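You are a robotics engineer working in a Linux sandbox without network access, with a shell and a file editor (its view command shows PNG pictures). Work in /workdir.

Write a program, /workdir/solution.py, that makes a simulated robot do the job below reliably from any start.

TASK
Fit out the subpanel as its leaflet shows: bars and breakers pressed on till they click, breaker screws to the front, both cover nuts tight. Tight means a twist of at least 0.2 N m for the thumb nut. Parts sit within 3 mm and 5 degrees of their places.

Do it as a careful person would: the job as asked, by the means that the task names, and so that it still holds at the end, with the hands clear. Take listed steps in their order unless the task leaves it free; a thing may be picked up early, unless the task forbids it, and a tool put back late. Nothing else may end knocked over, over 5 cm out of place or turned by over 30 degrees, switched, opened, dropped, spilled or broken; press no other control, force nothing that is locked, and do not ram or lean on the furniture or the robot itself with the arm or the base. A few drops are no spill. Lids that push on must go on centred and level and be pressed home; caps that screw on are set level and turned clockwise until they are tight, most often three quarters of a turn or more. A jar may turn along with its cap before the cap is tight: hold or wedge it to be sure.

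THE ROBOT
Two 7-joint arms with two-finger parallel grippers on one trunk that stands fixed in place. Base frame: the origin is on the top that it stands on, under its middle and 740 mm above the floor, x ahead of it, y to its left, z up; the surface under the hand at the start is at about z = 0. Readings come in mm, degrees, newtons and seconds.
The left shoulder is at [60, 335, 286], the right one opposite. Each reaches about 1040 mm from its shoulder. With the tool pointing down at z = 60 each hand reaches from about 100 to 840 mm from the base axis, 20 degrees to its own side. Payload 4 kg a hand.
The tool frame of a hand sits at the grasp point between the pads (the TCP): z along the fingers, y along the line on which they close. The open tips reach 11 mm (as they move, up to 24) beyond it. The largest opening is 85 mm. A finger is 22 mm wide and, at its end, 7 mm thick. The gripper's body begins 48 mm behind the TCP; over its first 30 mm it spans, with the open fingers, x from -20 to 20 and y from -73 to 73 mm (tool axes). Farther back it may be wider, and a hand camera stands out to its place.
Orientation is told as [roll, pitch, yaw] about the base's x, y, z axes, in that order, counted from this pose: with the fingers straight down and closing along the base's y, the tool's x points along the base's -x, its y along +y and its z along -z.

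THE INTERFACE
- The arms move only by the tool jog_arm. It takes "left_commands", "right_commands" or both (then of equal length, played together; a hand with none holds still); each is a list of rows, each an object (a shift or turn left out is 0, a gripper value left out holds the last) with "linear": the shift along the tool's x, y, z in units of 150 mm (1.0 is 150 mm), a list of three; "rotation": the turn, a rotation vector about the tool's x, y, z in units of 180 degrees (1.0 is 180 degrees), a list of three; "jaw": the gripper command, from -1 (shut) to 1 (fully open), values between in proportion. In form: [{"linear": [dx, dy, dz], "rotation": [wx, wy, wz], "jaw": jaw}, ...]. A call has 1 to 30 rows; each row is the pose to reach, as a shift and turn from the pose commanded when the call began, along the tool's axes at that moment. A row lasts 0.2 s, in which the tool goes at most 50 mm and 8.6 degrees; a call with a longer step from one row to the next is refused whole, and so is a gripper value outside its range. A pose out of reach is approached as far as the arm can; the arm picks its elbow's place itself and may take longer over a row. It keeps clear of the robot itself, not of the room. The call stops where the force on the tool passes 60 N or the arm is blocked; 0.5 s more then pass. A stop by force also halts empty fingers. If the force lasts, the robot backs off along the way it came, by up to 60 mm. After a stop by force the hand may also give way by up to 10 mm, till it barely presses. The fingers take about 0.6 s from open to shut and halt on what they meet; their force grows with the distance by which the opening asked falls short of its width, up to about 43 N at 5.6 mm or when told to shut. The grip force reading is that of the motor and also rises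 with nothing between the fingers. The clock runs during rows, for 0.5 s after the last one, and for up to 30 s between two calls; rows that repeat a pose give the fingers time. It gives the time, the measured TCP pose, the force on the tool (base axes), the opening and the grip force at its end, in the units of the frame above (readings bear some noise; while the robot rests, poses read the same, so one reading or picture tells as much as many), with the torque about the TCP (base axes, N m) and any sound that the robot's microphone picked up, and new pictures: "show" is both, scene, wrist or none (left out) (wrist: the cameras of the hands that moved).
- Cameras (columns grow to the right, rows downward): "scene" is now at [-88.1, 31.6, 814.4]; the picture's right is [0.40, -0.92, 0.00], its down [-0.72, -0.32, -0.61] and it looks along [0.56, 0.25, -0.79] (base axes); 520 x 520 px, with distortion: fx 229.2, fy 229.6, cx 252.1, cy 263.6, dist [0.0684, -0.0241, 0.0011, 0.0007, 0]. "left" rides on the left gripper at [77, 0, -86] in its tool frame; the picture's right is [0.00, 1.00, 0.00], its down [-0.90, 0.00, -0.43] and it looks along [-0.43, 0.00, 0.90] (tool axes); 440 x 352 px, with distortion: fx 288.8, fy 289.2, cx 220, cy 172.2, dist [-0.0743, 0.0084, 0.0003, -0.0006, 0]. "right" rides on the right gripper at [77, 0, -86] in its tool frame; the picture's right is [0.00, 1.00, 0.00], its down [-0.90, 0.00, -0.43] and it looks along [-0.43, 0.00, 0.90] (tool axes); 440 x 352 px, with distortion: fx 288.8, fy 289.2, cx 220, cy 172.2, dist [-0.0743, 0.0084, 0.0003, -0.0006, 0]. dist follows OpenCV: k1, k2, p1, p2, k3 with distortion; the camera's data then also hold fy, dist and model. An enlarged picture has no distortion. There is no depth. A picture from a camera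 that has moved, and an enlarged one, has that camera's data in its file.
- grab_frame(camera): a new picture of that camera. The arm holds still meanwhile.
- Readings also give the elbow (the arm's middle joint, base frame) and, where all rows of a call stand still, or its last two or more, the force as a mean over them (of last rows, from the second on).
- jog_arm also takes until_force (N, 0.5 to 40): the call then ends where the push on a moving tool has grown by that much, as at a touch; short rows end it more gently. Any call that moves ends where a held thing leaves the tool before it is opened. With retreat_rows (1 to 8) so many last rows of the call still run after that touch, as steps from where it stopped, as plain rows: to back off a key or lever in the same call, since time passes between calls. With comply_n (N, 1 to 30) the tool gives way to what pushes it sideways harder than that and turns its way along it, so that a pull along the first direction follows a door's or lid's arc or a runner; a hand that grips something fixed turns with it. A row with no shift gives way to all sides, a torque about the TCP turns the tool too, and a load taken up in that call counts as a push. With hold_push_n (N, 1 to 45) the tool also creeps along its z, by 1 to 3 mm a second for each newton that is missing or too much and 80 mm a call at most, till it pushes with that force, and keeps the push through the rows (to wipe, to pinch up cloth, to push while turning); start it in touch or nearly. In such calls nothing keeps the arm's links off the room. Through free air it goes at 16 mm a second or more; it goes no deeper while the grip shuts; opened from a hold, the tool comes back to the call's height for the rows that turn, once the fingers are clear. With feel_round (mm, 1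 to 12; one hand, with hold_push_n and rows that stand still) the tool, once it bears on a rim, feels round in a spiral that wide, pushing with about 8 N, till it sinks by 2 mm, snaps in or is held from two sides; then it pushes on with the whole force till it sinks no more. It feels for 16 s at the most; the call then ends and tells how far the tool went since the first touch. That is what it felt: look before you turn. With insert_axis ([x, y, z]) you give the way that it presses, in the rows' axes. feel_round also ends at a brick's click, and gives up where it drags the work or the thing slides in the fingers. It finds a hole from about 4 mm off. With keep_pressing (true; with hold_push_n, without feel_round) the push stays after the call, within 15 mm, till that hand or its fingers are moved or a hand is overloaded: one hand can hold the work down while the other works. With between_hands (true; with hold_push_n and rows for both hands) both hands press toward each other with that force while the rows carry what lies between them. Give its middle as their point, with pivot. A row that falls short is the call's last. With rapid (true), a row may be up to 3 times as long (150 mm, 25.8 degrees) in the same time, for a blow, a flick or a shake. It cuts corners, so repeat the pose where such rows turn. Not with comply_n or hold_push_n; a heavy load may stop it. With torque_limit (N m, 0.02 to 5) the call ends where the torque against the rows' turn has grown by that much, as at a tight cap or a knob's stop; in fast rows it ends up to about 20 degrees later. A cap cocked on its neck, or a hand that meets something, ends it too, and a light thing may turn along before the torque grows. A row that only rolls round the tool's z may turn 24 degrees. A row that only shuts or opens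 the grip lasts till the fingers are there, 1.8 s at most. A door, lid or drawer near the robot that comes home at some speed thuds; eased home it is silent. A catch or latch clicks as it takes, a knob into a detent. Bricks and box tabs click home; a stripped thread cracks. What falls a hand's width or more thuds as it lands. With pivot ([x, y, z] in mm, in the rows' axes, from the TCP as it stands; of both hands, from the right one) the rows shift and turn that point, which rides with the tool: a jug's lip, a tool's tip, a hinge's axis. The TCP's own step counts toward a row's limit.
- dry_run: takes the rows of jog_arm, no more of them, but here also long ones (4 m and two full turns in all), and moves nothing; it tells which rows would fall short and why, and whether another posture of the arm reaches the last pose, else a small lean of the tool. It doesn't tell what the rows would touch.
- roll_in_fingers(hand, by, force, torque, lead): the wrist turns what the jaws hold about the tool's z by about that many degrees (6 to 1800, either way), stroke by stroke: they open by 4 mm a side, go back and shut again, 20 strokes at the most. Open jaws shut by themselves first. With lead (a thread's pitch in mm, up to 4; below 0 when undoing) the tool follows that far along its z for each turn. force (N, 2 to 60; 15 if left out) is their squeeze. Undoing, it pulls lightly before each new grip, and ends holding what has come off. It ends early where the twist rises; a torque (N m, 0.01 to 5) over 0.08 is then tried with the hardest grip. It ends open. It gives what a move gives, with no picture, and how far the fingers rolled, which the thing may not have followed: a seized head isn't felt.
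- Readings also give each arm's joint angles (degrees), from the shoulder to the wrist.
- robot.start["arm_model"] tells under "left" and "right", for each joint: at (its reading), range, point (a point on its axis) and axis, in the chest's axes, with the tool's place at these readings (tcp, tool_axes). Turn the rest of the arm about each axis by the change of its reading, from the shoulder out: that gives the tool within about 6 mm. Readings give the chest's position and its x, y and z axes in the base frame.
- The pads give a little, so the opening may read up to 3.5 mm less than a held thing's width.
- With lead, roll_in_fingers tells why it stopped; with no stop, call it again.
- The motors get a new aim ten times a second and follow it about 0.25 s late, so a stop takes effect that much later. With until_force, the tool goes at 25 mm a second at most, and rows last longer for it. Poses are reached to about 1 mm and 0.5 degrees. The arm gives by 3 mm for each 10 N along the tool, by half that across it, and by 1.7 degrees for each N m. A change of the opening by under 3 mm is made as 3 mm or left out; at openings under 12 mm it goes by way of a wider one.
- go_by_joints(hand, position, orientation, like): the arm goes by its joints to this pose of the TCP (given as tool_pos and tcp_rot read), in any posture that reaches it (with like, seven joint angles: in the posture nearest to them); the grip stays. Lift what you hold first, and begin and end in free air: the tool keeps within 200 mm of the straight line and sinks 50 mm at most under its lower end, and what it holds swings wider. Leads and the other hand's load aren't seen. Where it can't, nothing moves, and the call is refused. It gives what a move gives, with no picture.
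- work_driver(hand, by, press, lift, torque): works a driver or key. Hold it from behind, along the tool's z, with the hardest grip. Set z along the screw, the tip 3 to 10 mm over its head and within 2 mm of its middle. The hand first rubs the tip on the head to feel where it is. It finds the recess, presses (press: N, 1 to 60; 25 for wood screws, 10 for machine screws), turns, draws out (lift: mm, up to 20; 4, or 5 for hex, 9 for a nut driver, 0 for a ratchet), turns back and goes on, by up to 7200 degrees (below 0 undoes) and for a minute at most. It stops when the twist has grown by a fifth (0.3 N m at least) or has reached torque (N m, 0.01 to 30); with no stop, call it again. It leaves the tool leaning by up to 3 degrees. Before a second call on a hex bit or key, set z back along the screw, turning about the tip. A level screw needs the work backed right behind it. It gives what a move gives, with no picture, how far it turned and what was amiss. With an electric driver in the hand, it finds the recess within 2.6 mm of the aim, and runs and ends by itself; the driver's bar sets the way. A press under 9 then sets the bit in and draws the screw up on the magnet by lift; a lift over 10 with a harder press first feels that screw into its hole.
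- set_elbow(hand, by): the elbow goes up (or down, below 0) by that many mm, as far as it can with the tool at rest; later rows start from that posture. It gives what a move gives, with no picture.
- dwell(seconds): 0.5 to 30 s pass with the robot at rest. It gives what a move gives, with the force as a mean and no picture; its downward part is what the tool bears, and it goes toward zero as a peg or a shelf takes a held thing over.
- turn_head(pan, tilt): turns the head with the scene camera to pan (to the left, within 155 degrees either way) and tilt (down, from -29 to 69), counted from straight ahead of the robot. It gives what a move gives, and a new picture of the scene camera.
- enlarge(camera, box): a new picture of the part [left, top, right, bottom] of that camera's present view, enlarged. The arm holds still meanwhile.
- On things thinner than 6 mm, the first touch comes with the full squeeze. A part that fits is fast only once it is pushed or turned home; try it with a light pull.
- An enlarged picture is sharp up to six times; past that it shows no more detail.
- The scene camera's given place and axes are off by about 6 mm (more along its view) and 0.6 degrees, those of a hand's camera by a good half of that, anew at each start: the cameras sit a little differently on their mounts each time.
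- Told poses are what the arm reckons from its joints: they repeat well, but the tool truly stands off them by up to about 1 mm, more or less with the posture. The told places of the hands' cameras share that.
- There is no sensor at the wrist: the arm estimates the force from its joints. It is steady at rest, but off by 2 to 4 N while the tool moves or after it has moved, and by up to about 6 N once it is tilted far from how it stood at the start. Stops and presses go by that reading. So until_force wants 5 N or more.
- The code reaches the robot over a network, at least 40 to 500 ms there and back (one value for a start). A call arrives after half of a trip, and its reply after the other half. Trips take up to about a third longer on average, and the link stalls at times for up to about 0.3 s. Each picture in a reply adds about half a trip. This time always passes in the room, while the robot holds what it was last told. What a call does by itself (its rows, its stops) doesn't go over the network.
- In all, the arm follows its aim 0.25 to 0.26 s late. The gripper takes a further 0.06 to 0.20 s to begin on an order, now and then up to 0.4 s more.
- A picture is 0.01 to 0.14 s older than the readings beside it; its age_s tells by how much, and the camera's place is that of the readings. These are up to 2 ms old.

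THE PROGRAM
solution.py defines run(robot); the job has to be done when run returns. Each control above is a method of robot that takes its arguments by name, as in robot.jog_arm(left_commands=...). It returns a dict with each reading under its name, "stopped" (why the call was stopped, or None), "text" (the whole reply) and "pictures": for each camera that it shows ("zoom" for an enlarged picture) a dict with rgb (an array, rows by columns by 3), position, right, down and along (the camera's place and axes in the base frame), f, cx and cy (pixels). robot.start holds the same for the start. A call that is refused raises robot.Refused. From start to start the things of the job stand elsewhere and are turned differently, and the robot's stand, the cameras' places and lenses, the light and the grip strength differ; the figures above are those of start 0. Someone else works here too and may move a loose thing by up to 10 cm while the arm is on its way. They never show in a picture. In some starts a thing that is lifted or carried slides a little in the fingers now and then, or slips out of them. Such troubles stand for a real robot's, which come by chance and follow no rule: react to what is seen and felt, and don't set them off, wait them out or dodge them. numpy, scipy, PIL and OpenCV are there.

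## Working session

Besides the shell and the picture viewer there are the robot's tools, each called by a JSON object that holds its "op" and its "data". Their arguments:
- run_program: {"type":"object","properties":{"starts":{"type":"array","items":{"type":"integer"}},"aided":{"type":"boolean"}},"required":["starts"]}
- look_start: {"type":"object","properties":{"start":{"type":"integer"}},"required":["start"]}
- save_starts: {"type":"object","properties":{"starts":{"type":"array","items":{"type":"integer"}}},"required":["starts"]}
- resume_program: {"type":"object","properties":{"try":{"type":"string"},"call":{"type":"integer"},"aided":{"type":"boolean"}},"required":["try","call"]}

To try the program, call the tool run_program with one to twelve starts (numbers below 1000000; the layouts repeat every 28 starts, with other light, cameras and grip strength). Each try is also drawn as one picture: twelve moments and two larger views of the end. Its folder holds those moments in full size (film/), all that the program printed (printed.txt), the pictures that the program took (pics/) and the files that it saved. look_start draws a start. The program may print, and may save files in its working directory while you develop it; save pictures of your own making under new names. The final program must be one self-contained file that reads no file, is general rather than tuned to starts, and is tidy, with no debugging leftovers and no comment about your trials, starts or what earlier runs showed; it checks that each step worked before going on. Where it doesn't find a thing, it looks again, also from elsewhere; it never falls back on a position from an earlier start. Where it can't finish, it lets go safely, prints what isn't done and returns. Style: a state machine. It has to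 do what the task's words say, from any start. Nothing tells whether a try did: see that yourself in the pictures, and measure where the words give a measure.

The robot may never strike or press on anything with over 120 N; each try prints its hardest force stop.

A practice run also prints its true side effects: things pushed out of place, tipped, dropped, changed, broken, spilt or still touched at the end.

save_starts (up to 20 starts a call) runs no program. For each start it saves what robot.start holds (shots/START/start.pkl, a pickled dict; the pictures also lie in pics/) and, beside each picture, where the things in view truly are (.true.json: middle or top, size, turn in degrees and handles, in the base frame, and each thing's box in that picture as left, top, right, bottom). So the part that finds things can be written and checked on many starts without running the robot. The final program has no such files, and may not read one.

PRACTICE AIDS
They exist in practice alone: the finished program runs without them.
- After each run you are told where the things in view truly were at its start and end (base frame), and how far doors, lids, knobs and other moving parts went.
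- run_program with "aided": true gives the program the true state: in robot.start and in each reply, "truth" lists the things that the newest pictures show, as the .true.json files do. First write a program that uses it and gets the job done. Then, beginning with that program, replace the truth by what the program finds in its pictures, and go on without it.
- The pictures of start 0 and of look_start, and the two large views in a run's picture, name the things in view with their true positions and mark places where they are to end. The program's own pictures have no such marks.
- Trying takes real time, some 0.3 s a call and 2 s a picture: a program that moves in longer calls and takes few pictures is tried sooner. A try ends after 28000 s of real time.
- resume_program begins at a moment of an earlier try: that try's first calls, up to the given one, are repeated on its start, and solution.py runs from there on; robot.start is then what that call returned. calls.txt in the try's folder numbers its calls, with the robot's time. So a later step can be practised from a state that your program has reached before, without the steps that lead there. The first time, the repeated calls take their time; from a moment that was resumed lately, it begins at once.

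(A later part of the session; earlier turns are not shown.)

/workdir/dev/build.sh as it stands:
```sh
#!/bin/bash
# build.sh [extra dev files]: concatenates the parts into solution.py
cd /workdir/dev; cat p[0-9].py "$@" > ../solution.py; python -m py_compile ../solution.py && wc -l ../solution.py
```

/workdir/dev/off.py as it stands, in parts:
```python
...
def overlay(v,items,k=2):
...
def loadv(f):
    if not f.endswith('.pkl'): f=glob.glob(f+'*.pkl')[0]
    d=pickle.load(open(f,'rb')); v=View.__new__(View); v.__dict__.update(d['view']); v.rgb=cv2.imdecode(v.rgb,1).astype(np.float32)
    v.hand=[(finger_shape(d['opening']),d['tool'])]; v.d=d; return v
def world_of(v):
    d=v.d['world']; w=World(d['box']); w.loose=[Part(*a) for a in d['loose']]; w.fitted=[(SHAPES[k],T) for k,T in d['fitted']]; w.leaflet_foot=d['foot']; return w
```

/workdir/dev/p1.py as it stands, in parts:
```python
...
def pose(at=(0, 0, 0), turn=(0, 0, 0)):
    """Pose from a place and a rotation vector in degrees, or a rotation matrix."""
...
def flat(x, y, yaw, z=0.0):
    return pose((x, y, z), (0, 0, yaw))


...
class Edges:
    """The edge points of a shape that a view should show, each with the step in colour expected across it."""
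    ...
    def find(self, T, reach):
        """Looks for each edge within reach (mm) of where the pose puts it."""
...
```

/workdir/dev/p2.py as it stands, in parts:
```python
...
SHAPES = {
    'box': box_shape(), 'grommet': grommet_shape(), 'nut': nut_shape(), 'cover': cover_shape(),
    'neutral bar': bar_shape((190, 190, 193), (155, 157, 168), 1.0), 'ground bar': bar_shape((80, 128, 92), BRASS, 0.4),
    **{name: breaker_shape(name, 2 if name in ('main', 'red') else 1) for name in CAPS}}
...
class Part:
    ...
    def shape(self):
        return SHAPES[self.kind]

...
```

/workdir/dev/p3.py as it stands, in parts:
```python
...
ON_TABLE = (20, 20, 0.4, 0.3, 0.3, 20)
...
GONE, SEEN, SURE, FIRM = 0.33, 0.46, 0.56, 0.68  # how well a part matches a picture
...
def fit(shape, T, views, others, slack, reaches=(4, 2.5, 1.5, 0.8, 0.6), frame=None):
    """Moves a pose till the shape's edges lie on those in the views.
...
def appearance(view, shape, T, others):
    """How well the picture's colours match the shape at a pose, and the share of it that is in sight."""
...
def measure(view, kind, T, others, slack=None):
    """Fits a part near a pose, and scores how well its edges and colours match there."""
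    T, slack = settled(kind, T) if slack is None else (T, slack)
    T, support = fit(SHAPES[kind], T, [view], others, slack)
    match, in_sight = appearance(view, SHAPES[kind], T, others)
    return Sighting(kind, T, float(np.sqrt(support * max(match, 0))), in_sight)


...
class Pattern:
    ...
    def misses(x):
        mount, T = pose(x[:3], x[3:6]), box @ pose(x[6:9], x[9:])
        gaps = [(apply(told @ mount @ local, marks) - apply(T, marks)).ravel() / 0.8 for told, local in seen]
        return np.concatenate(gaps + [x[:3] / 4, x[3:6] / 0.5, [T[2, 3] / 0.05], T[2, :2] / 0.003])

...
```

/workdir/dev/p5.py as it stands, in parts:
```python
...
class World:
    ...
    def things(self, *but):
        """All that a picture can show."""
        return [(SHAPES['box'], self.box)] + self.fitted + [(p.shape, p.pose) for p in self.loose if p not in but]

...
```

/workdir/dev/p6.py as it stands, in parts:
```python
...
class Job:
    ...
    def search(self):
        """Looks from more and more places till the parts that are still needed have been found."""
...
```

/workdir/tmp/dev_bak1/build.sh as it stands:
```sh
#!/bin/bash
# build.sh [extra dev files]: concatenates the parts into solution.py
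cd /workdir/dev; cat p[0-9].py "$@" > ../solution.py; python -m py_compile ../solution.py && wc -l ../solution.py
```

View /workdir/runs/028_start16/film.png

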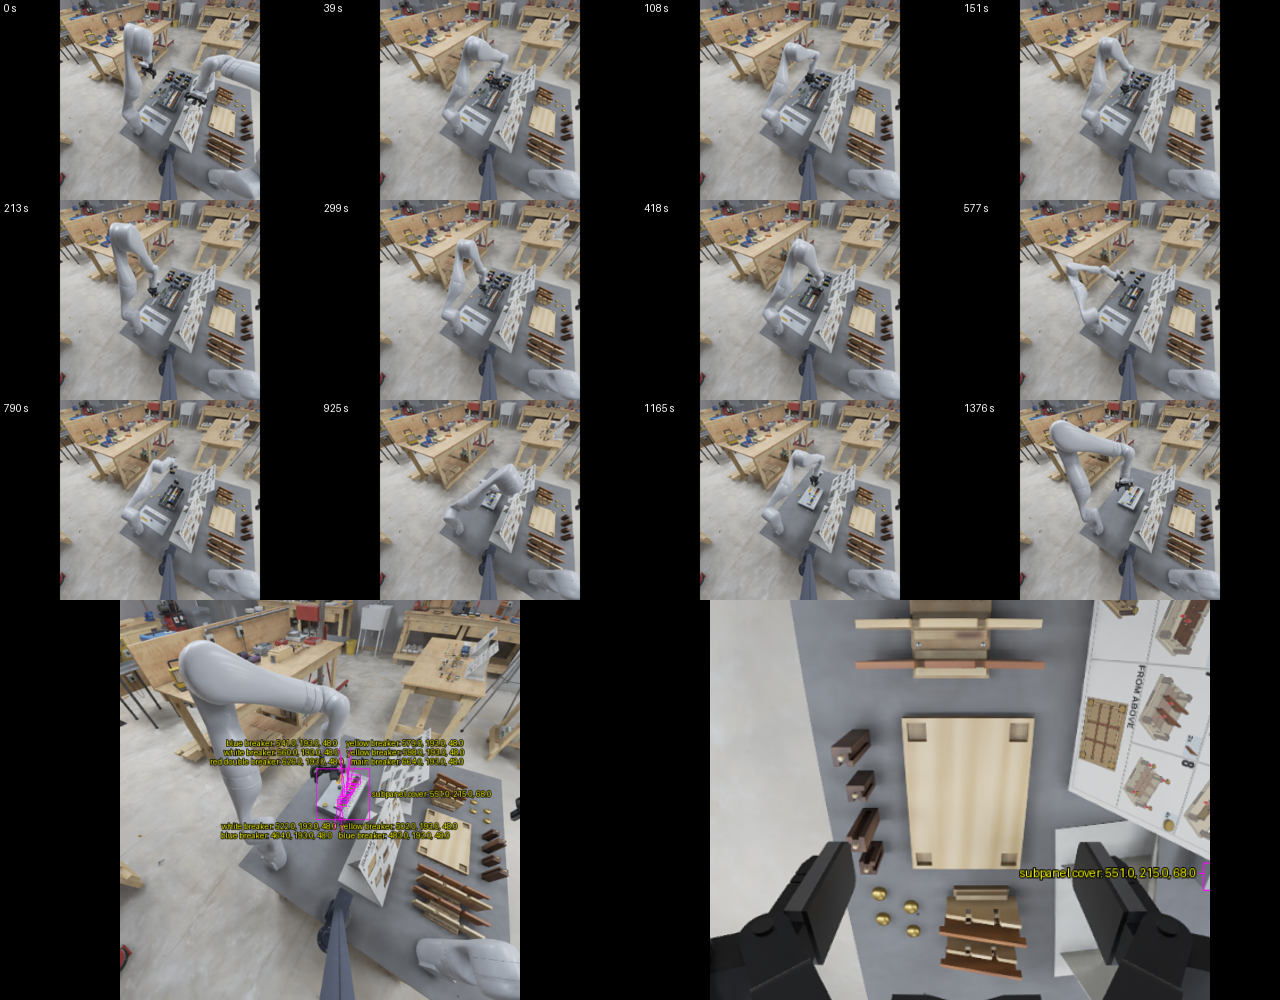

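```bash
cd /workdir; cat > /tmp/gs.py <<'EOF'
import re,glob,collections,numpy as np,sys
G=collections.defaultdict(list); H=collections.defaultdict(list); V=collections.defaultdict(list)
for f in sorted(glob.glob('runs/02[5-9]_start*/log.txt')+glob.glob('runs/03*_start*/log.txt')):
    st=''; last=None
    for l in open(f):
        if l[0]!=' ': st=l.split()[0]
        m=re.match(r'\s+confirm (.*?) \[.*score (\S+) sight',l)
        if m and st=='inspect': last=float(m[2])
        m=re.match(r'\s+measure (.*) score (\S+) sight (\S+) moved (.*)',l)
        if m and st=='grasp': G[m[1]].append((float(m[2]),float(m[3]),f.split('/')[1],m[4]))
        if m and st=='verify': V[m[1]].append((float(m[2]),float(m[3]),f.split('/')[1],m[4]))
        m=re.match(r'\s+held (.*) change (.*) supports (.*)',l)
        if m: H[m[1],st].append((max(eval(m[3])),f.split('/')[1]))
for k,v in G.items():
    v.sort(); print(k,len(v),'median',v[len(v)//2][:2],[(a,b,c[2:]) for a,b,c,d in v[:7]])
print()
for k,v in H.items():
    v.sort(); print(k,len(v),'median',v[len(v)//2][0],[(a,c[2:]) for a,c in v[:5]])
EOF
python /tmp/gs.py | sed "s/_start/s/g; s/'//g"
```

```text
grommet 62 median (0.69, 1.0) [(0.0, 0.0, 5s0), (0.0, 0.0, 5s0), (0.45, 1.0, 6s0), (0.55, 1.0, 8s11), (0.57, 1.0, 6s2), (0.58, 1.0, 6s2), (0.58, 1.0, 6s6)]
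neutral bar 51 median (0.55, 0.97) [(0.43, 1.0, 6s7), (0.43, 1.0, 6s7), (0.46, 0.98, 8s11), (0.46, 1.0, 6s0), (0.46, 1.0, 6s7), (0.48, 1.0, 6s7), (0.48, 1.0, 6s7)]
ground bar 46 median (0.89, 1.0) [(0.34, 1.0, 8s16), (0.74, 1.0, 7s8), (0.79, 1.0, 7s0), (0.8, 1.0, 7s2), (0.83, 0.98, 5s8), (0.84, 1.0, 7s8), (0.85, 0.96, 7s8)]
main 14 median (0.71, 0.87) [(0.65, 0.88, 5s9), (0.66, 0.87, 5s9), (0.67, 0.88, 8s3), (0.68, 0.89, 6s2), (0.68, 0.89, 8s17), (0.7, 0.87, 5s1), (0.71, 0.87, 5s8)]
red 19 median (0.87, 0.86) [(0.8, 1.0, 6s6), (0.81, 0.74, 6s6), (0.84, 0.86, 5s9), (0.85, 0.58, 6s2), (0.85, 0.86, 8s12), (0.85, 0.87, 8s3), (0.86, 0.87, 5s1)]
yellow 71 median (0.89, 0.84) [(0.81, 0.92, 8s17), (0.82, 0.92, 8s13), (0.82, 0.93, 6s2), (0.82, 1.0, 6s2), (0.83, 0.91, 5s8), (0.83, 0.92, 6s2), (0.83, 0.93, 6s2)]
white 45 median (0.83, 0.85) [(0.48, 0.99, 6s6), (0.75, 1.0, 6s6), (0.78, 0.83, 8s15), (0.78, 0.84, 5s9), (0.79, 0.92, 8s12), (0.8, 0.8, 8s14), (0.8, 0.84, 8s11)]
blue 57 median (0.88, 0.9) [(0.77, 0.8, 8s13), (0.78, 0.79, 8s15), (0.78, 1.0, 5s1), (0.78, 1.0, 5s1), (0.81, 0.83, 5s8), (0.83, 0.8, 8s14), (0.83, 0.82, 8s14)]
blank 11 median (0.88, 0.88) [(0.76, 0.92, 8s11), (0.82, 0.92, 8s15), (0.87, 0.9, 8s16), (0.87, 0.9, 8s3), (0.88, 0.86, 8s14), (0.88, 0.88, 5s1), (0.88, 0.89, 5s8)]
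cover 11 median (0.91, 0.42) [(0.88, 0.38, 8s3), (0.9, 0.37, 5s9), (0.9, 0.38, 8s12), (0.91, 0.41, 5s1), (0.91, 0.41, 8s14), (0.91, 0.42, 8s13), (0.92, 0.34, 8s17)]
nut 25 median (0.91, 1.0) [(0.0, 1.0, 5s9), (0.0, 1.0, 8s14), (0.87, 1.0, 5s8), (0.87, 1.0, 8s15), (0.89, 1.0, 8s3), (0.9, 1.0, 5s8), (0.9, 1.0, 5s9)]

(grommet, carry) 55 median 1.0 [(0.8, 5s8), (0.82, 5s1), (0.86, 6s2), (0.86, 6s2), (0.88, 6s6)]
(grommet, align) 47 median 0.97 [(0.83, 8s11), (0.84, 5s1), (0.86, 8s15), (0.9, 8s11), (0.9, 8s3)]
(neutral bar, carry) 35 median 0.55 [(0.4, 6s0), (0.41, 6s7), (0.42, 6s7), (0.43, 6s7), (0.44, 5s9)]
(neutral bar, align) 17 median 0.53 [(0.4, 5s9), (0.41, 5s8), (0.42, 8s15), (0.45, 8s3), (0.5, 7s8)]
(ground bar, carry) 31 median 0.88 [(0.35, 8s16), (0.62, 7s8), (0.64, 7s8), (0.69, 7s0), (0.82, 5s1)]
(ground bar, align) 20 median 0.86 [(0.25, 8s16), (0.27, 8s16), (0.4, 8s16), (0.82, 5s1), (0.82, 6s6)]
(main, carry) 13 median 0.83 [(0.77, 6s6), (0.81, 8s11), (0.82, 8s13), (0.82, 8s14), (0.82, 8s15)]
(main, align) 13 median 0.85 [(0.71, 6s6), (0.81, 6s2), (0.83, 5s8), (0.83, 8s16), (0.85, 5s9)]
(red, carry) 17 median 0.79 [(0.72, 8s13), (0.74, 8s15), (0.74, 8s17), (0.76, 5s9), (0.76, 6s2)]
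(red, align) 13 median 0.84 [(0.73, 8s14), (0.81, 5s1), (0.82, 8s3), (0.83, 8s11), (0.83, 8s12)]
(yellow, carry) 64 median 0.81 [(0.7, 8s11), (0.71, 8s12), (0.71, 8s14), (0.72, 5s9), (0.72, 8s15)]
(yellow, align) 49 median 0.84 [(0.68, 5s9), (0.72, 8s15), (0.76, 8s15), (0.78, 5s8), (0.78, 6s2)]
(white, carry) 42 median 0.72 [(0.54, 6s6), (0.59, 8s15), (0.61, 8s16), (0.62, 5s1), (0.63, 5s1)]
(white, align) 25 median 0.69 [(0.56, 5s9), (0.58, 8s11), (0.58, 8s12), (0.58, 8s14), (0.58, 8s17)]
(blue, carry) 52 median 0.83 [(0.68, 8s15), (0.71, 5s8), (0.71, 8s15), (0.73, 8s13), (0.76, 8s11)]
(blue, align) 35 median 0.8 [(0.59, 8s17), (0.69, 8s11), (0.72, 8s14), (0.74, 5s8), (0.75, 8s12)]
(blank, carry) 11 median 0.81 [(0.71, 8s14), (0.75, 8s12), (0.77, 5s9), (0.77, 8s17), (0.79, 5s8)]
(blank, align) 11 median 0.87 [(0.83, 8s14), (0.85, 8s16), (0.86, 8s12), (0.86, 8s15), (0.87, 5s8)]
(cover, carry) 11 median 0.81 [(0.74, 8s13), (0.75, 8s11), (0.76, 8s14), (0.8, 8s16), (0.81, 8s17)]
(cover, align) 11 median 0.88 [(0.8, 5s8), (0.83, 5s9), (0.84, 8s13), (0.85, 8s11), (0.87, 8s15)]
(nut, carry) 23 median 0.39 [(0.29, 8s13), (0.29, 8s17), (0.3, 5s8), (0.3, 8s14), (0.33, 5s1)]
(nut, align) 22 median 0.59 [(0.42, 8s17), (0.44, 5s8), (0.44, 8s13), (0.46, 8s16), (0.48, 8s15)]
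```

```bash
cd /workdir; cat dev/off.py | head -60; for s in 11 15 3 16; do grep -B3 -A0 "measure neutral bar" runs/028_start$s/log.txt | grep -o "v[0-9]*_grasp"; done; grep -B2 "measure ground bar score 0.34" runs/028_start16/log.txt | grep -o "v[0-9]*_grasp"
```

```text
import pickle,glob,sys,time,json
for _f in sorted(glob.glob('/workdir/dev/p[0-9].py')): exec(compile(open(_f).read(),_f,'exec'))
from lib import rpy2R
def hand_of(l):
    T=pose(l['left_tool_pos'],rpy2R(l['left_tcp_rot'])); w=l['left_width']/2
    s=Shape(); tip=24.3-0.94*(57.15-np.sqrt(57.15**2-(w-4.9)**2))
    for k in (-1,1):
        s.block((-13,13),(k*(w-2),k*(w+9)),(tip-40,tip+2),UNKNOWN,edges=None)
        s.block((-20,20),(k*(w-3),k*(w+35)),(tip-75,tip-33),UNKNOWN,edges=None)
    return [(s,T)]
def load(f,mount=np.eye(4)):
    d=pickle.load(open(f,'rb')); v=View(d['pic'],mount,hand_of(d['last'])); v.d=d; return v
def overlay(v,items,k=2):
    im=cv2.resize(v.rgb.clip(0,255).astype(np.uint8),None,fx=k,fy=k,interpolation=cv2.INTER_CUBIC)
    for shape,T in items:
        e=Edges(v,shape,T,[o for o in items if o[1] is not T]+v.hand)
        if len(e.points)<2: continue
        e.find(T,0.8)
        for p,w,m in zip(v.project(apply(T,e.points)),e.weight,e.misses(T)):
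            c=(0,255,0) if (w>0 and abs(m)<0.45) else (255,0,0) if w>0 else (255,0,255)
            cv2.circle(im,tuple(np.int32(((p+.5)*k-.5)*8)),8,c,-1,cv2.LINE_AA,3)
    return im[...,::-1].copy()
np.set_printoptions(suppress=True,linewidth=160,precision=2)
def loadv(f):
    if not f.endswith('.pkl'): f=glob.glob(f+'*.pkl')[0]
    d=pickle.load(open(f,'rb')); v=View.__new__(View); v.__dict__.update(d['view']); v.rgb=cv2.imdecode(v.rgb,1).astype(np.float32)
    v.hand=[(finger_shape(d['opening']),d['tool'])]; v.d=d; return v
def world_of(v):
    d=v.d['world']; w=World(d['box']); w.loose=[Part(*a) for a in d['loose']]; w.fitted=[(SHAPES[k],T) for k,T in d['fitted']]; w.leaflet_foot=d['foot']; return w
v031_grasp
v034_grasp
v027_grasp
v028_grasp
v027_grasp
v030_grasp
v034_grasp
```

```bash
cd /workdir/dev; cat > t27.py <<'EOF'
from off import *
ims=[]
for f in ['028_start11/v031','028_start15/v027','028_start3/v028','028_start16/v034']:
    v=loadv('../runs/'+f); kind,T=v.d['move']['part']; w=world_of(v); part=min(w.loose,key=lambda p:np.abs(p.pose-T).sum())
    s=measure(v,kind,T,w.things(part)); print(f,kind,s.score,appearance(v,SHAPES[kind],s.pose,w.things(part)),fit(SHAPES[kind],s.pose,[v],w.things(part),ON_TABLE)[1])
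    ims.append(overlay(v,[(SHAPES[kind],s.pose)],1.4))
cv2.imwrite('../tmp/o.png',np.vstack([np.hstack(ims[:2]),np.hstack(ims[2:])]))
EOF
python t27.py
```

```text
028_start11/v031 neutral bar 0.4592789064650021 (0.36743884360900514, 0.9800824175824175) 0.5864197530864198
028_start15/v027 neutral bar 0.5702636434131496 (0.5208965731220355, 1.0) 0.6229050279329609
028_start3/v028 neutral bar 0.5525740126067633 (0.49789355975594085, 1.0) 0.6160220994475138
028_start16/v034 ground bar 0.33825454785797293 (0.42295404246328044, 1.0) 0.270516717325228
```

View /workdir/tmp/o.png

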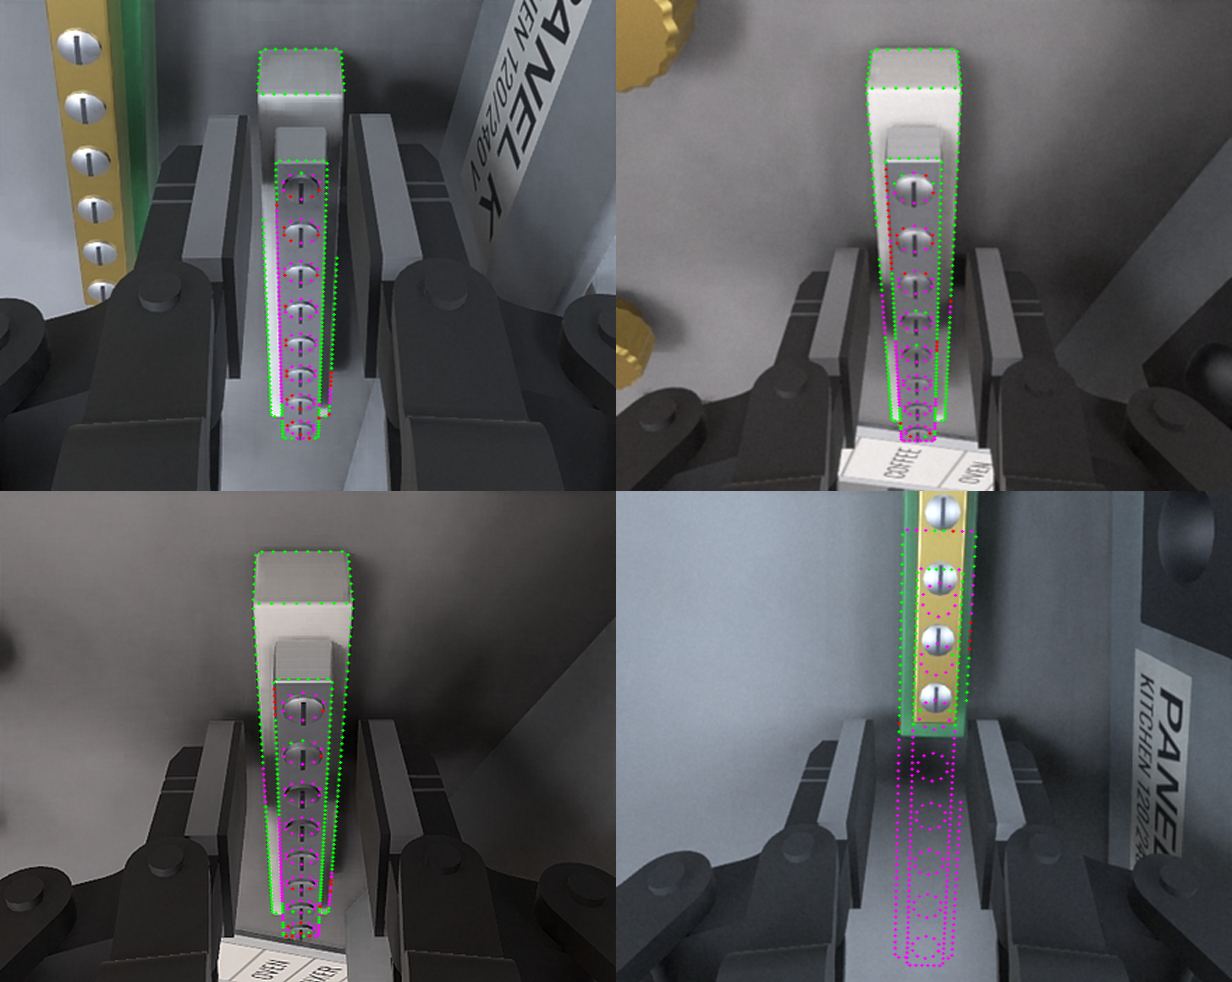

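```bash
cd /workdir/dev; cat > t28.py <<'EOF'
from off import *
import re
rng=np.random.default_rng(0); rows=[]
for lf in sorted(glob.glob('../runs/02[5-8]_start*/log.txt')):
    ls=open(lf).read().split('\n')
    for i,l in enumerate(ls):
        if re.match(r'\s+measure \w+ bar',l):
            m=re.search(r'v\d+_grasp',ls[i-1])
            if not m: continue
            v=loadv(lf[:-7]+m[0]); kind,T=v.d['move']['part']; w=world_of(v); part=min(w.loose,key=lambda p:np.abs(p.pose-T).sum()); o=w.things(part)
            out=[]
            for d in (0,rng.choice([-1,1])*rng.uniform(5,30),rng.choice([-1,1])*rng.uniform(30,70)):
                s=measure(v,kind,T@flat(d,0,0),o)
                al=[a for a in range(-72,73,6) if abs(a)>=6]
                sc=[appearance(v,SHAPES[kind],s.pose@flat(a,0,0),o) for a in al]; sc=[a if b>0.6 else -1 for a,b in sc]
                own=appearance(v,SHAPES[kind],s.pose,o)[0]; k=np.argmax(sc); s2=measure(v,kind,s.pose@flat(al[k],0,0),o)
                out.append(f'd{d:4.0f} s{s.score:.2f} a{own:.2f} best{al[k]:4d} {sc[k]:.2f} s2 {s2.score:.2f} mv{np.linalg.norm((s2.pose-s.pose)[:3,3]):3.0f}')
            if kind[0]=='n' or rng.random()<0.2 or '16' in lf: print(lf[9:20],kind[0],f'{T[2,2]:.0f}',' | '.join(out))
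EOF
python t28.py | awk 'NR%2==0 || /16/' | head -45
```

```text
25_start8/l n 1 d   0 s0.49 a0.43 best  24 0.43 s2 0.47 mv 27 | d  27 s0.46 a0.45 best   6 0.42 s2 0.47 mv  4 | d -52 s0.25 a0.21 best  66 0.42 s2 0.46 mv 65
25_start8/l g 1 d   0 s0.83 a0.87 best -12 0.83 s2 0.79 mv 13 | d -16 s0.79 a0.83 best  12 0.86 s2 0.83 mv 13 | d -31 s0.77 a0.82 best  36 0.86 s2 0.83 mv 36
25_start9/l n 1 d   0 s0.50 a0.44 best -30 0.42 s2 0.47 mv 28 | d -30 s0.47 a0.44 best  12 0.43 s2 0.47 mv 12 | d  57 s0.18 a0.16 best  24 0.26 s2 0.27 mv 24
26_start0/l n 1 d   0 s0.51 a0.45 best  30 0.46 s2 0.51 mv 29 | d  28 s0.51 a0.47 best   6 0.45 s2 0.51 mv  2 | d  44 s0.47 a0.47 best -18 0.47 s2 0.50 mv 16
26_start2/l n 1 d   0 s0.58 a0.46 best  30 0.58 s2 0.61 mv 30 | d  15 s0.57 a0.49 best  12 0.58 s2 0.62 mv 12 | d -66 s0.18 a0.10 best  66 0.47 s2 0.57 mv 64
26_start2/l n 1 d   0 s0.68 a0.64 best  36 0.60 s2 0.60 mv 36 | d -25 s0.58 a0.53 best  24 0.63 s2 0.68 mv 24 | d  40 s0.57 a0.61 best  -6 0.61 s2 0.60 mv  5
26_start2/l g 1 d   0 s0.90 a0.91 best -12 0.80 s2 0.77 mv 12 | d  25 s0.78 a0.76 best -24 0.91 s2 0.90 mv 24 | d -39 s0.72 a0.73 best  36 0.90 s2 0.90 mv 37
26_start6/l n 1 d   0 s0.59 a0.56 best  36 0.60 s2 0.59 mv 36 | d  12 s0.57 a0.54 best  24 0.60 s2 0.59 mv 24 | d  57 s0.51 a0.60 best -30 0.58 s2 0.56 mv 29
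26_start7/l n 1 d   0 s0.56 a0.48 best  12 0.46 s2 0.52 mv 11 | d  28 s0.49 a0.47 best -30 0.46 s2 0.56 mv 29 | d  48 s0.52 a0.51 best -48 0.47 s2 0.56 mv 48
26_start7/l n -0 d   0 s0.58 a0.66 best  72 0.66 s2 0.47 mv 70 | d  30 s0.49 a0.53 best  54 0.68 s2 0.48 mv 50 | d  68 s0.47 a0.64 best   6 0.69 s2 0.48 mv  3
26_start7/l n -0 d   0 s0.67 a0.71 best  48 0.64 s2 0.51 mv 30 | d -25 s0.58 a0.64 best  24 0.71 s2 0.67 mv 25 | d  47 s0.51 a0.56 best -30 0.71 s2 0.67 mv 29
26_start7/l n -0 d   0 s0.55 a0.59 best  72 0.64 s2 0.45 mv 75 | d -23 s0.51 a0.53 best  24 0.58 s2 0.55 mv 25 | d -67 s0.55 a0.63 best  30 0.59 s2 0.53 mv 31
27_start0/l n 1 d   0 s0.50 a0.42 best  24 0.43 s2 0.51 mv 24 | d -29 s0.37 a0.31 best  54 0.42 s2 0.48 mv 54 | d  36 s0.50 a0.42 best -12 0.43 s2 0.51 mv 12
27_start0/l n 1 d   0 s0.58 a0.52 best  30 0.47 s2 0.51 mv 29 | d -11 s0.49 a0.41 best   6 0.48 s2 0.58 mv  9 | d -62 s0.35 a0.32 best  66 0.43 s2 0.58 mv 64
27_start0/l n 1 d   0 s0.55 a0.49 best  36 0.50 s2 0.56 mv 36 | d  28 s0.54 a0.51 best   6 0.47 s2 0.55 mv  9 | d -32 s0.37 a0.33 best  60 0.50 s2 0.54 mv 60
27_start2/l n 1 d   0 s0.56 a0.42 best  42 0.57 s2 0.60 mv 42 | d  20 s0.51 a0.42 best  24 0.56 s2 0.60 mv 24 | d -52 s0.20 a0.12 best  72 0.44 s2 0.54 mv 75
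27_start2/l n 1 d   0 s0.52 a0.43 best  36 0.45 s2 0.53 mv 35 | d -25 s0.40 a0.32 best  54 0.44 s2 0.51 mv 54 | d -55 s0.25 a0.21 best  72 0.40 s2 0.49 mv 71
27_start2/l n 1 d   0 s0.55 a0.48 best  24 0.48 s2 0.55 mv 23 | d -26 s0.42 a0.36 best  48 0.47 s2 0.55 mv 49 | d  36 s0.55 a0.46 best -36 0.47 s2 0.55 mv 35
27_start7/l n 1 d   0 s0.54 a0.46 best  24 0.46 s2 0.51 mv 24 | d  13 s0.52 a0.44 best  24 0.45 s2 0.50 mv 24 | d  41 s0.46 a0.44 best  -6 0.45 s2 0.50 mv  6
27_start7/l n 1 d   0 s0.52 a0.49 best  36 0.46 s2 0.47 mv 40 | d  30 s0.48 a0.46 best  -6 0.45 s2 0.47 mv  4 | d -43 s0.28 a0.28 best  72 0.45 s2 0.47 mv 72
27_start7/l n 1 d   0 s0.54 a0.48 best  36 0.50 s2 0.54 mv 36 | d -29 s0.41 a0.38 best  60 0.49 s2 0.54 mv 60 | d  67 s0.50 a0.56 best -30 0.51 s2 0.54 mv 32
27_start7/l g 1 d   0 s0.87 a0.89 best -12 0.77 s2 0.73 mv 12 | d  19 s0.69 a0.67 best -24 0.89 s2 0.87 mv 24 | d  53 s0.53 a0.54 best -54 0.79 s2 0.87 mv 51
27_start8/l n 1 d   0 s0.64 a0.53 best  42 0.57 s2 0.59 mv 42 | d  20 s0.56 a0.48 best  24 0.57 s2 0.60 mv 24 | d  43 s0.60 a0.57 best  -6 0.56 s2 0.60 mv  6
27_start8/l n 0 d   0 s0.62 a0.65 best  72 0.62 s2 0.50 mv 70 | d  20 s0.46 a0.46 best -12 0.65 s2 0.60 mv 11 | d  68 s0.46 a0.60 best   6 0.63 s2 0.50 mv  6
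27_start8/l n 1 d   0 s0.57 a0.49 best  36 0.47 s2 0.54 mv 36 | d -15 s0.43 a0.36 best  12 0.48 s2 0.57 mv 12 | d -33 s0.35 a0.29 best  60 0.47 s2 0.51 mv 60
27_start8/l g 1 d   0 s0.92 a0.91 best -12 0.80 s2 0.78 mv 12 | d  17 s0.64 a0.63 best -18 0.80 s2 0.92 mv 15 | d  70 s0.65 a0.67 best -72 0.90 s2 0.92 mv 72
28_start11/ n 1 d   0 s0.55 a0.46 best  36 0.45 s2 0.54 mv 36 | d  20 s0.52 a0.44 best -24 0.46 s2 0.55 mv 24 | d  56 s0.54 a0.54 best -18 0.45 s2 0.54 mv 18
28_start13/ n 1 d   0 s0.52 a0.45 best  36 0.51 s2 0.56 mv 35 | d  -8 s0.41 a0.35 best  36 0.49 s2 0.54 mv 36 | d  46 s0.55 a0.52 best -12 0.50 s2 0.55 mv 12
28_start14/ n 1 d   0 s0.54 a0.48 best  36 0.48 s2 0.49 mv 35 | d -26 s0.35 a0.31 best  54 0.46 s2 0.48 mv 54 | d  69 s0.50 a0.56 best -42 0.48 s2 0.49 mv 41
28_start14/ n 1 d   0 s0.58 a0.50 best  36 0.50 s2 0.55 mv 36 | d -16 s0.44 a0.39 best  48 0.50 s2 0.55 mv 48 | d  69 s0.50 a0.57 best -42 0.49 s2 0.53 mv 44
28_start15/ n 1 d   0 s0.57 a0.52 best  24 0.48 s2 0.49 mv 23 | d -19 s0.43 a0.38 best  48 0.49 s2 0.50 mv 48 | d  34 s0.49 a0.48 best -36 0.48 s2 0.57 mv 35
28_start16/ n 1 d   0 s0.56 a0.48 best  24 0.50 s2 0.56 mv 24 | d  20 s0.51 a0.46 best   6 0.49 s2 0.56 mv  6 | d -35 s0.38 a0.33 best  60 0.50 s2 0.52 mv 61
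28_start16/ n 1 d   0 s0.55 a0.48 best  24 0.51 s2 0.56 mv 24 | d -22 s0.42 a0.37 best  42 0.51 s2 0.56 mv 42 | d  63 s0.60 a0.62 best -36 0.52 s2 0.54 mv 35
28_start16/ g 1 d   0 s0.34 a0.42 best  30 0.64 s2 0.58 mv 28 | d  20 s0.52 a0.66 best  12 0.69 s2 0.58 mv 11 | d  32 s0.57 a0.69 best -12 0.66 s2 0.53 mv 13
28_start16/ g 1 d   0 s0.90 a0.90 best -12 0.79 s2 0.76 mv 12 | d  26 s0.78 a0.76 best -24 0.90 s2 0.90 mv 24 | d  51 s0.73 a0.73 best -48 0.90 s2 0.90 mv 48
28_start16/ g 1 d   0 s0.89 a0.90 best -12 0.79 s2 0.75 mv 12 | d  14 s0.79 a0.76 best -12 0.90 s2 0.89 mv 12 | d  37 s0.73 a0.72 best -36 0.90 s2 0.89 mv 36
28_start17/ n 1 d   0 s0.55 a0.42 best  36 0.42 s2 0.52 mv 36 | d  16 s0.47 a0.38 best  18 0.42 s2 0.52 mv 18 | d  54 s0.55 a0.53 best -18 0.42 s2 0.52 mv 18
28_start3/l n 1 d   0 s0.55 a0.50 best  30 0.49 s2 0.52 mv 27 | d  22 s0.51 a0.47 best   6 0.49 s2 0.52 mv  6 | d -45 s0.36 a0.32 best  42 0.47 s2 0.55 mv 44
```

```bash
cd /workdir/dev; cat > t28.py <<'EOF'
from off import *
import re
def ends_seen(view, shape, T, others):
    edges = Edges(view, shape, T, others + view.hand)
    edges.find(T, 1.0)
    ends = np.abs(edges.points[:, 0]) > 47.8
    ends &= shape.along[edges.index, 0] == 0
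    return ((edges.weight > 0) & (np.abs(edges.misses(T)) < 0.7))[ends].mean() if ends.sum() > 8 else 1.0, ends.sum()
rng=np.random.default_rng(0); good=[]; bad=[]
for lf in sorted(glob.glob('../runs/02[5-8]_start*/log.txt')):
    ls=open(lf).read().split('\n')
    for i,l in enumerate(ls):
        if re.match(r'\s+measure \w+ bar',l):
            m=re.search(r'v\d+_grasp',ls[i-1])
            if not m: continue
            v=loadv(lf[:-7]+m[0]); kind,T=v.d['move']['part']; w=world_of(v); part=min(w.loose,key=lambda p:np.abs(p.pose-T).sum()); o=w.things(part)
            for d in (0,rng.choice([-1,1])*rng.uniform(7,30),rng.choice([-1,1])*rng.uniform(30,70)):
                s=measure(v,kind,T@flat(d,0,0),o); e,n=ends_seen(v,SHAPES[kind],s.pose,o)
                mv=np.linalg.norm((s.pose-T@flat(d,0,0))[:3,3])
                if d==0: good.append((round(e,2),n,kind[0],round(T[2,2]),lf[9:20],m[0]))
                elif s.score>GONE and mv<3: bad.append(round(e,2))
print(sorted(good)[:14]); print(len(good),len(bad),np.sort(bad)[::-1][:40])
EOF
python t28.py | sed 's/np\.[a-z0-9]*//g'
```

```text
[((0.14), (22), 'n', 1, '26_start2/l', 'v041_grasp'), ((0.29), (31), 'n', 1, '27_start0/l', 'v025_grasp'), ((0.3), (23), 'g', 1, '27_start0/l', 'v032_grasp'), ((0.3), (23), 'g', 1, '27_start0/l', 'v040_grasp'), ((0.3), (23), 'g', 1, '27_start0/l', 'v053_grasp'), ((0.3), (23), 'g', 1, '28_start16/', 'v034_grasp'), ((0.33), (21), 'n', 0, '26_start7/l', 'v062_grasp'), ((0.35), (23), 'g', 1, '26_start2/l', 'v066_grasp'), ((0.36), (22), 'g', 1, '28_start11/', 'v044_grasp'), ((0.39), (23), 'g', 1, '25_start9/l', 'v035_grasp'), ((0.39), (23), 'g', 1, '28_start11/', 'v038_grasp'), ((0.39), (23), 'g', 1, '28_start16/', 'v043_grasp'), ((0.39), (31), 'n', 1, '27_start0/l', 'v015_grasp'), ((0.4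), (43), 'n', 0, '26_start0/l', 'v075_grasp')]
97 125 [1.   1.   1.   1.   1.   1.   1.   1.   1.   1.   1.   1.   1.   1.   1.   0.79 0.78 0.78 0.71 0.71 0.67 0.67 0.64 0.64 0.64 0.58 0.57 0.57 0.57 0.54 0.5
 0.49 0.47 0.47 0.46 0.44 0.44 0.44 0.44 0.43]
```

```bash
cd /workdir; cat dev/d2.py; dev/build.sh d1.py d2.py
```

```text
# ================================================================ development: forced drops
_rng=np.random.default_rng(int(_time.time()*1000)%100000); _dropped=set(); _carry=Job.carry
def carry(self):
    m,arm=self.move,self.arm; key=len(self.steps); fam=FAMILY[m.part.kind]
    if key not in _dropped and m.part.upright and _rng.random()<{'breaker':.45,'grommet':.5,'bar':.8,'nut':.7,'cover':.5}[fam]:
        _dropped.add(key); DEV.state='carry'; arm.shift((0,0,2),2)
        if self.world.escape(m.part).any(): arm.shift(self.world.escape(m.part),2)
        arm.shift((0,0,_rng.uniform(30,45)),15)
        a=0 if fam=='cover' else _rng.choice([-1,1])*_rng.uniform(0,{'breaker':22,'bar':45,'grommet':30,'nut':25}[fam])
        axis=m.part.pose[:3,1 if fam=='breaker' else 0]; c=arm.aim[:3,3]
        T=pose(c,a*axis)@pose(-c)@arm.aim
        if self.world.room(placed(T,hand_points(m.width,m.width+12)),[p for p in self.world.loose])[0][0]>5 and np.isfinite(strain(T)): arm.go(T,step=10)
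        else: a=0
        arm.grip(m.width+12); arm.grip(m.width+12)
        L(f'FORCED DROP {m.part.kind} tilt {a:.0f}'); print(f'[drop {m.part.kind} tilt {a:.0f} call {DEV.calls} view {DEV.n}]',end=' ')
        raise Trouble('forced')
    return _carry(self)
carry.__name__='carry'; Job.carry=carry
1841 ../solution.py
```

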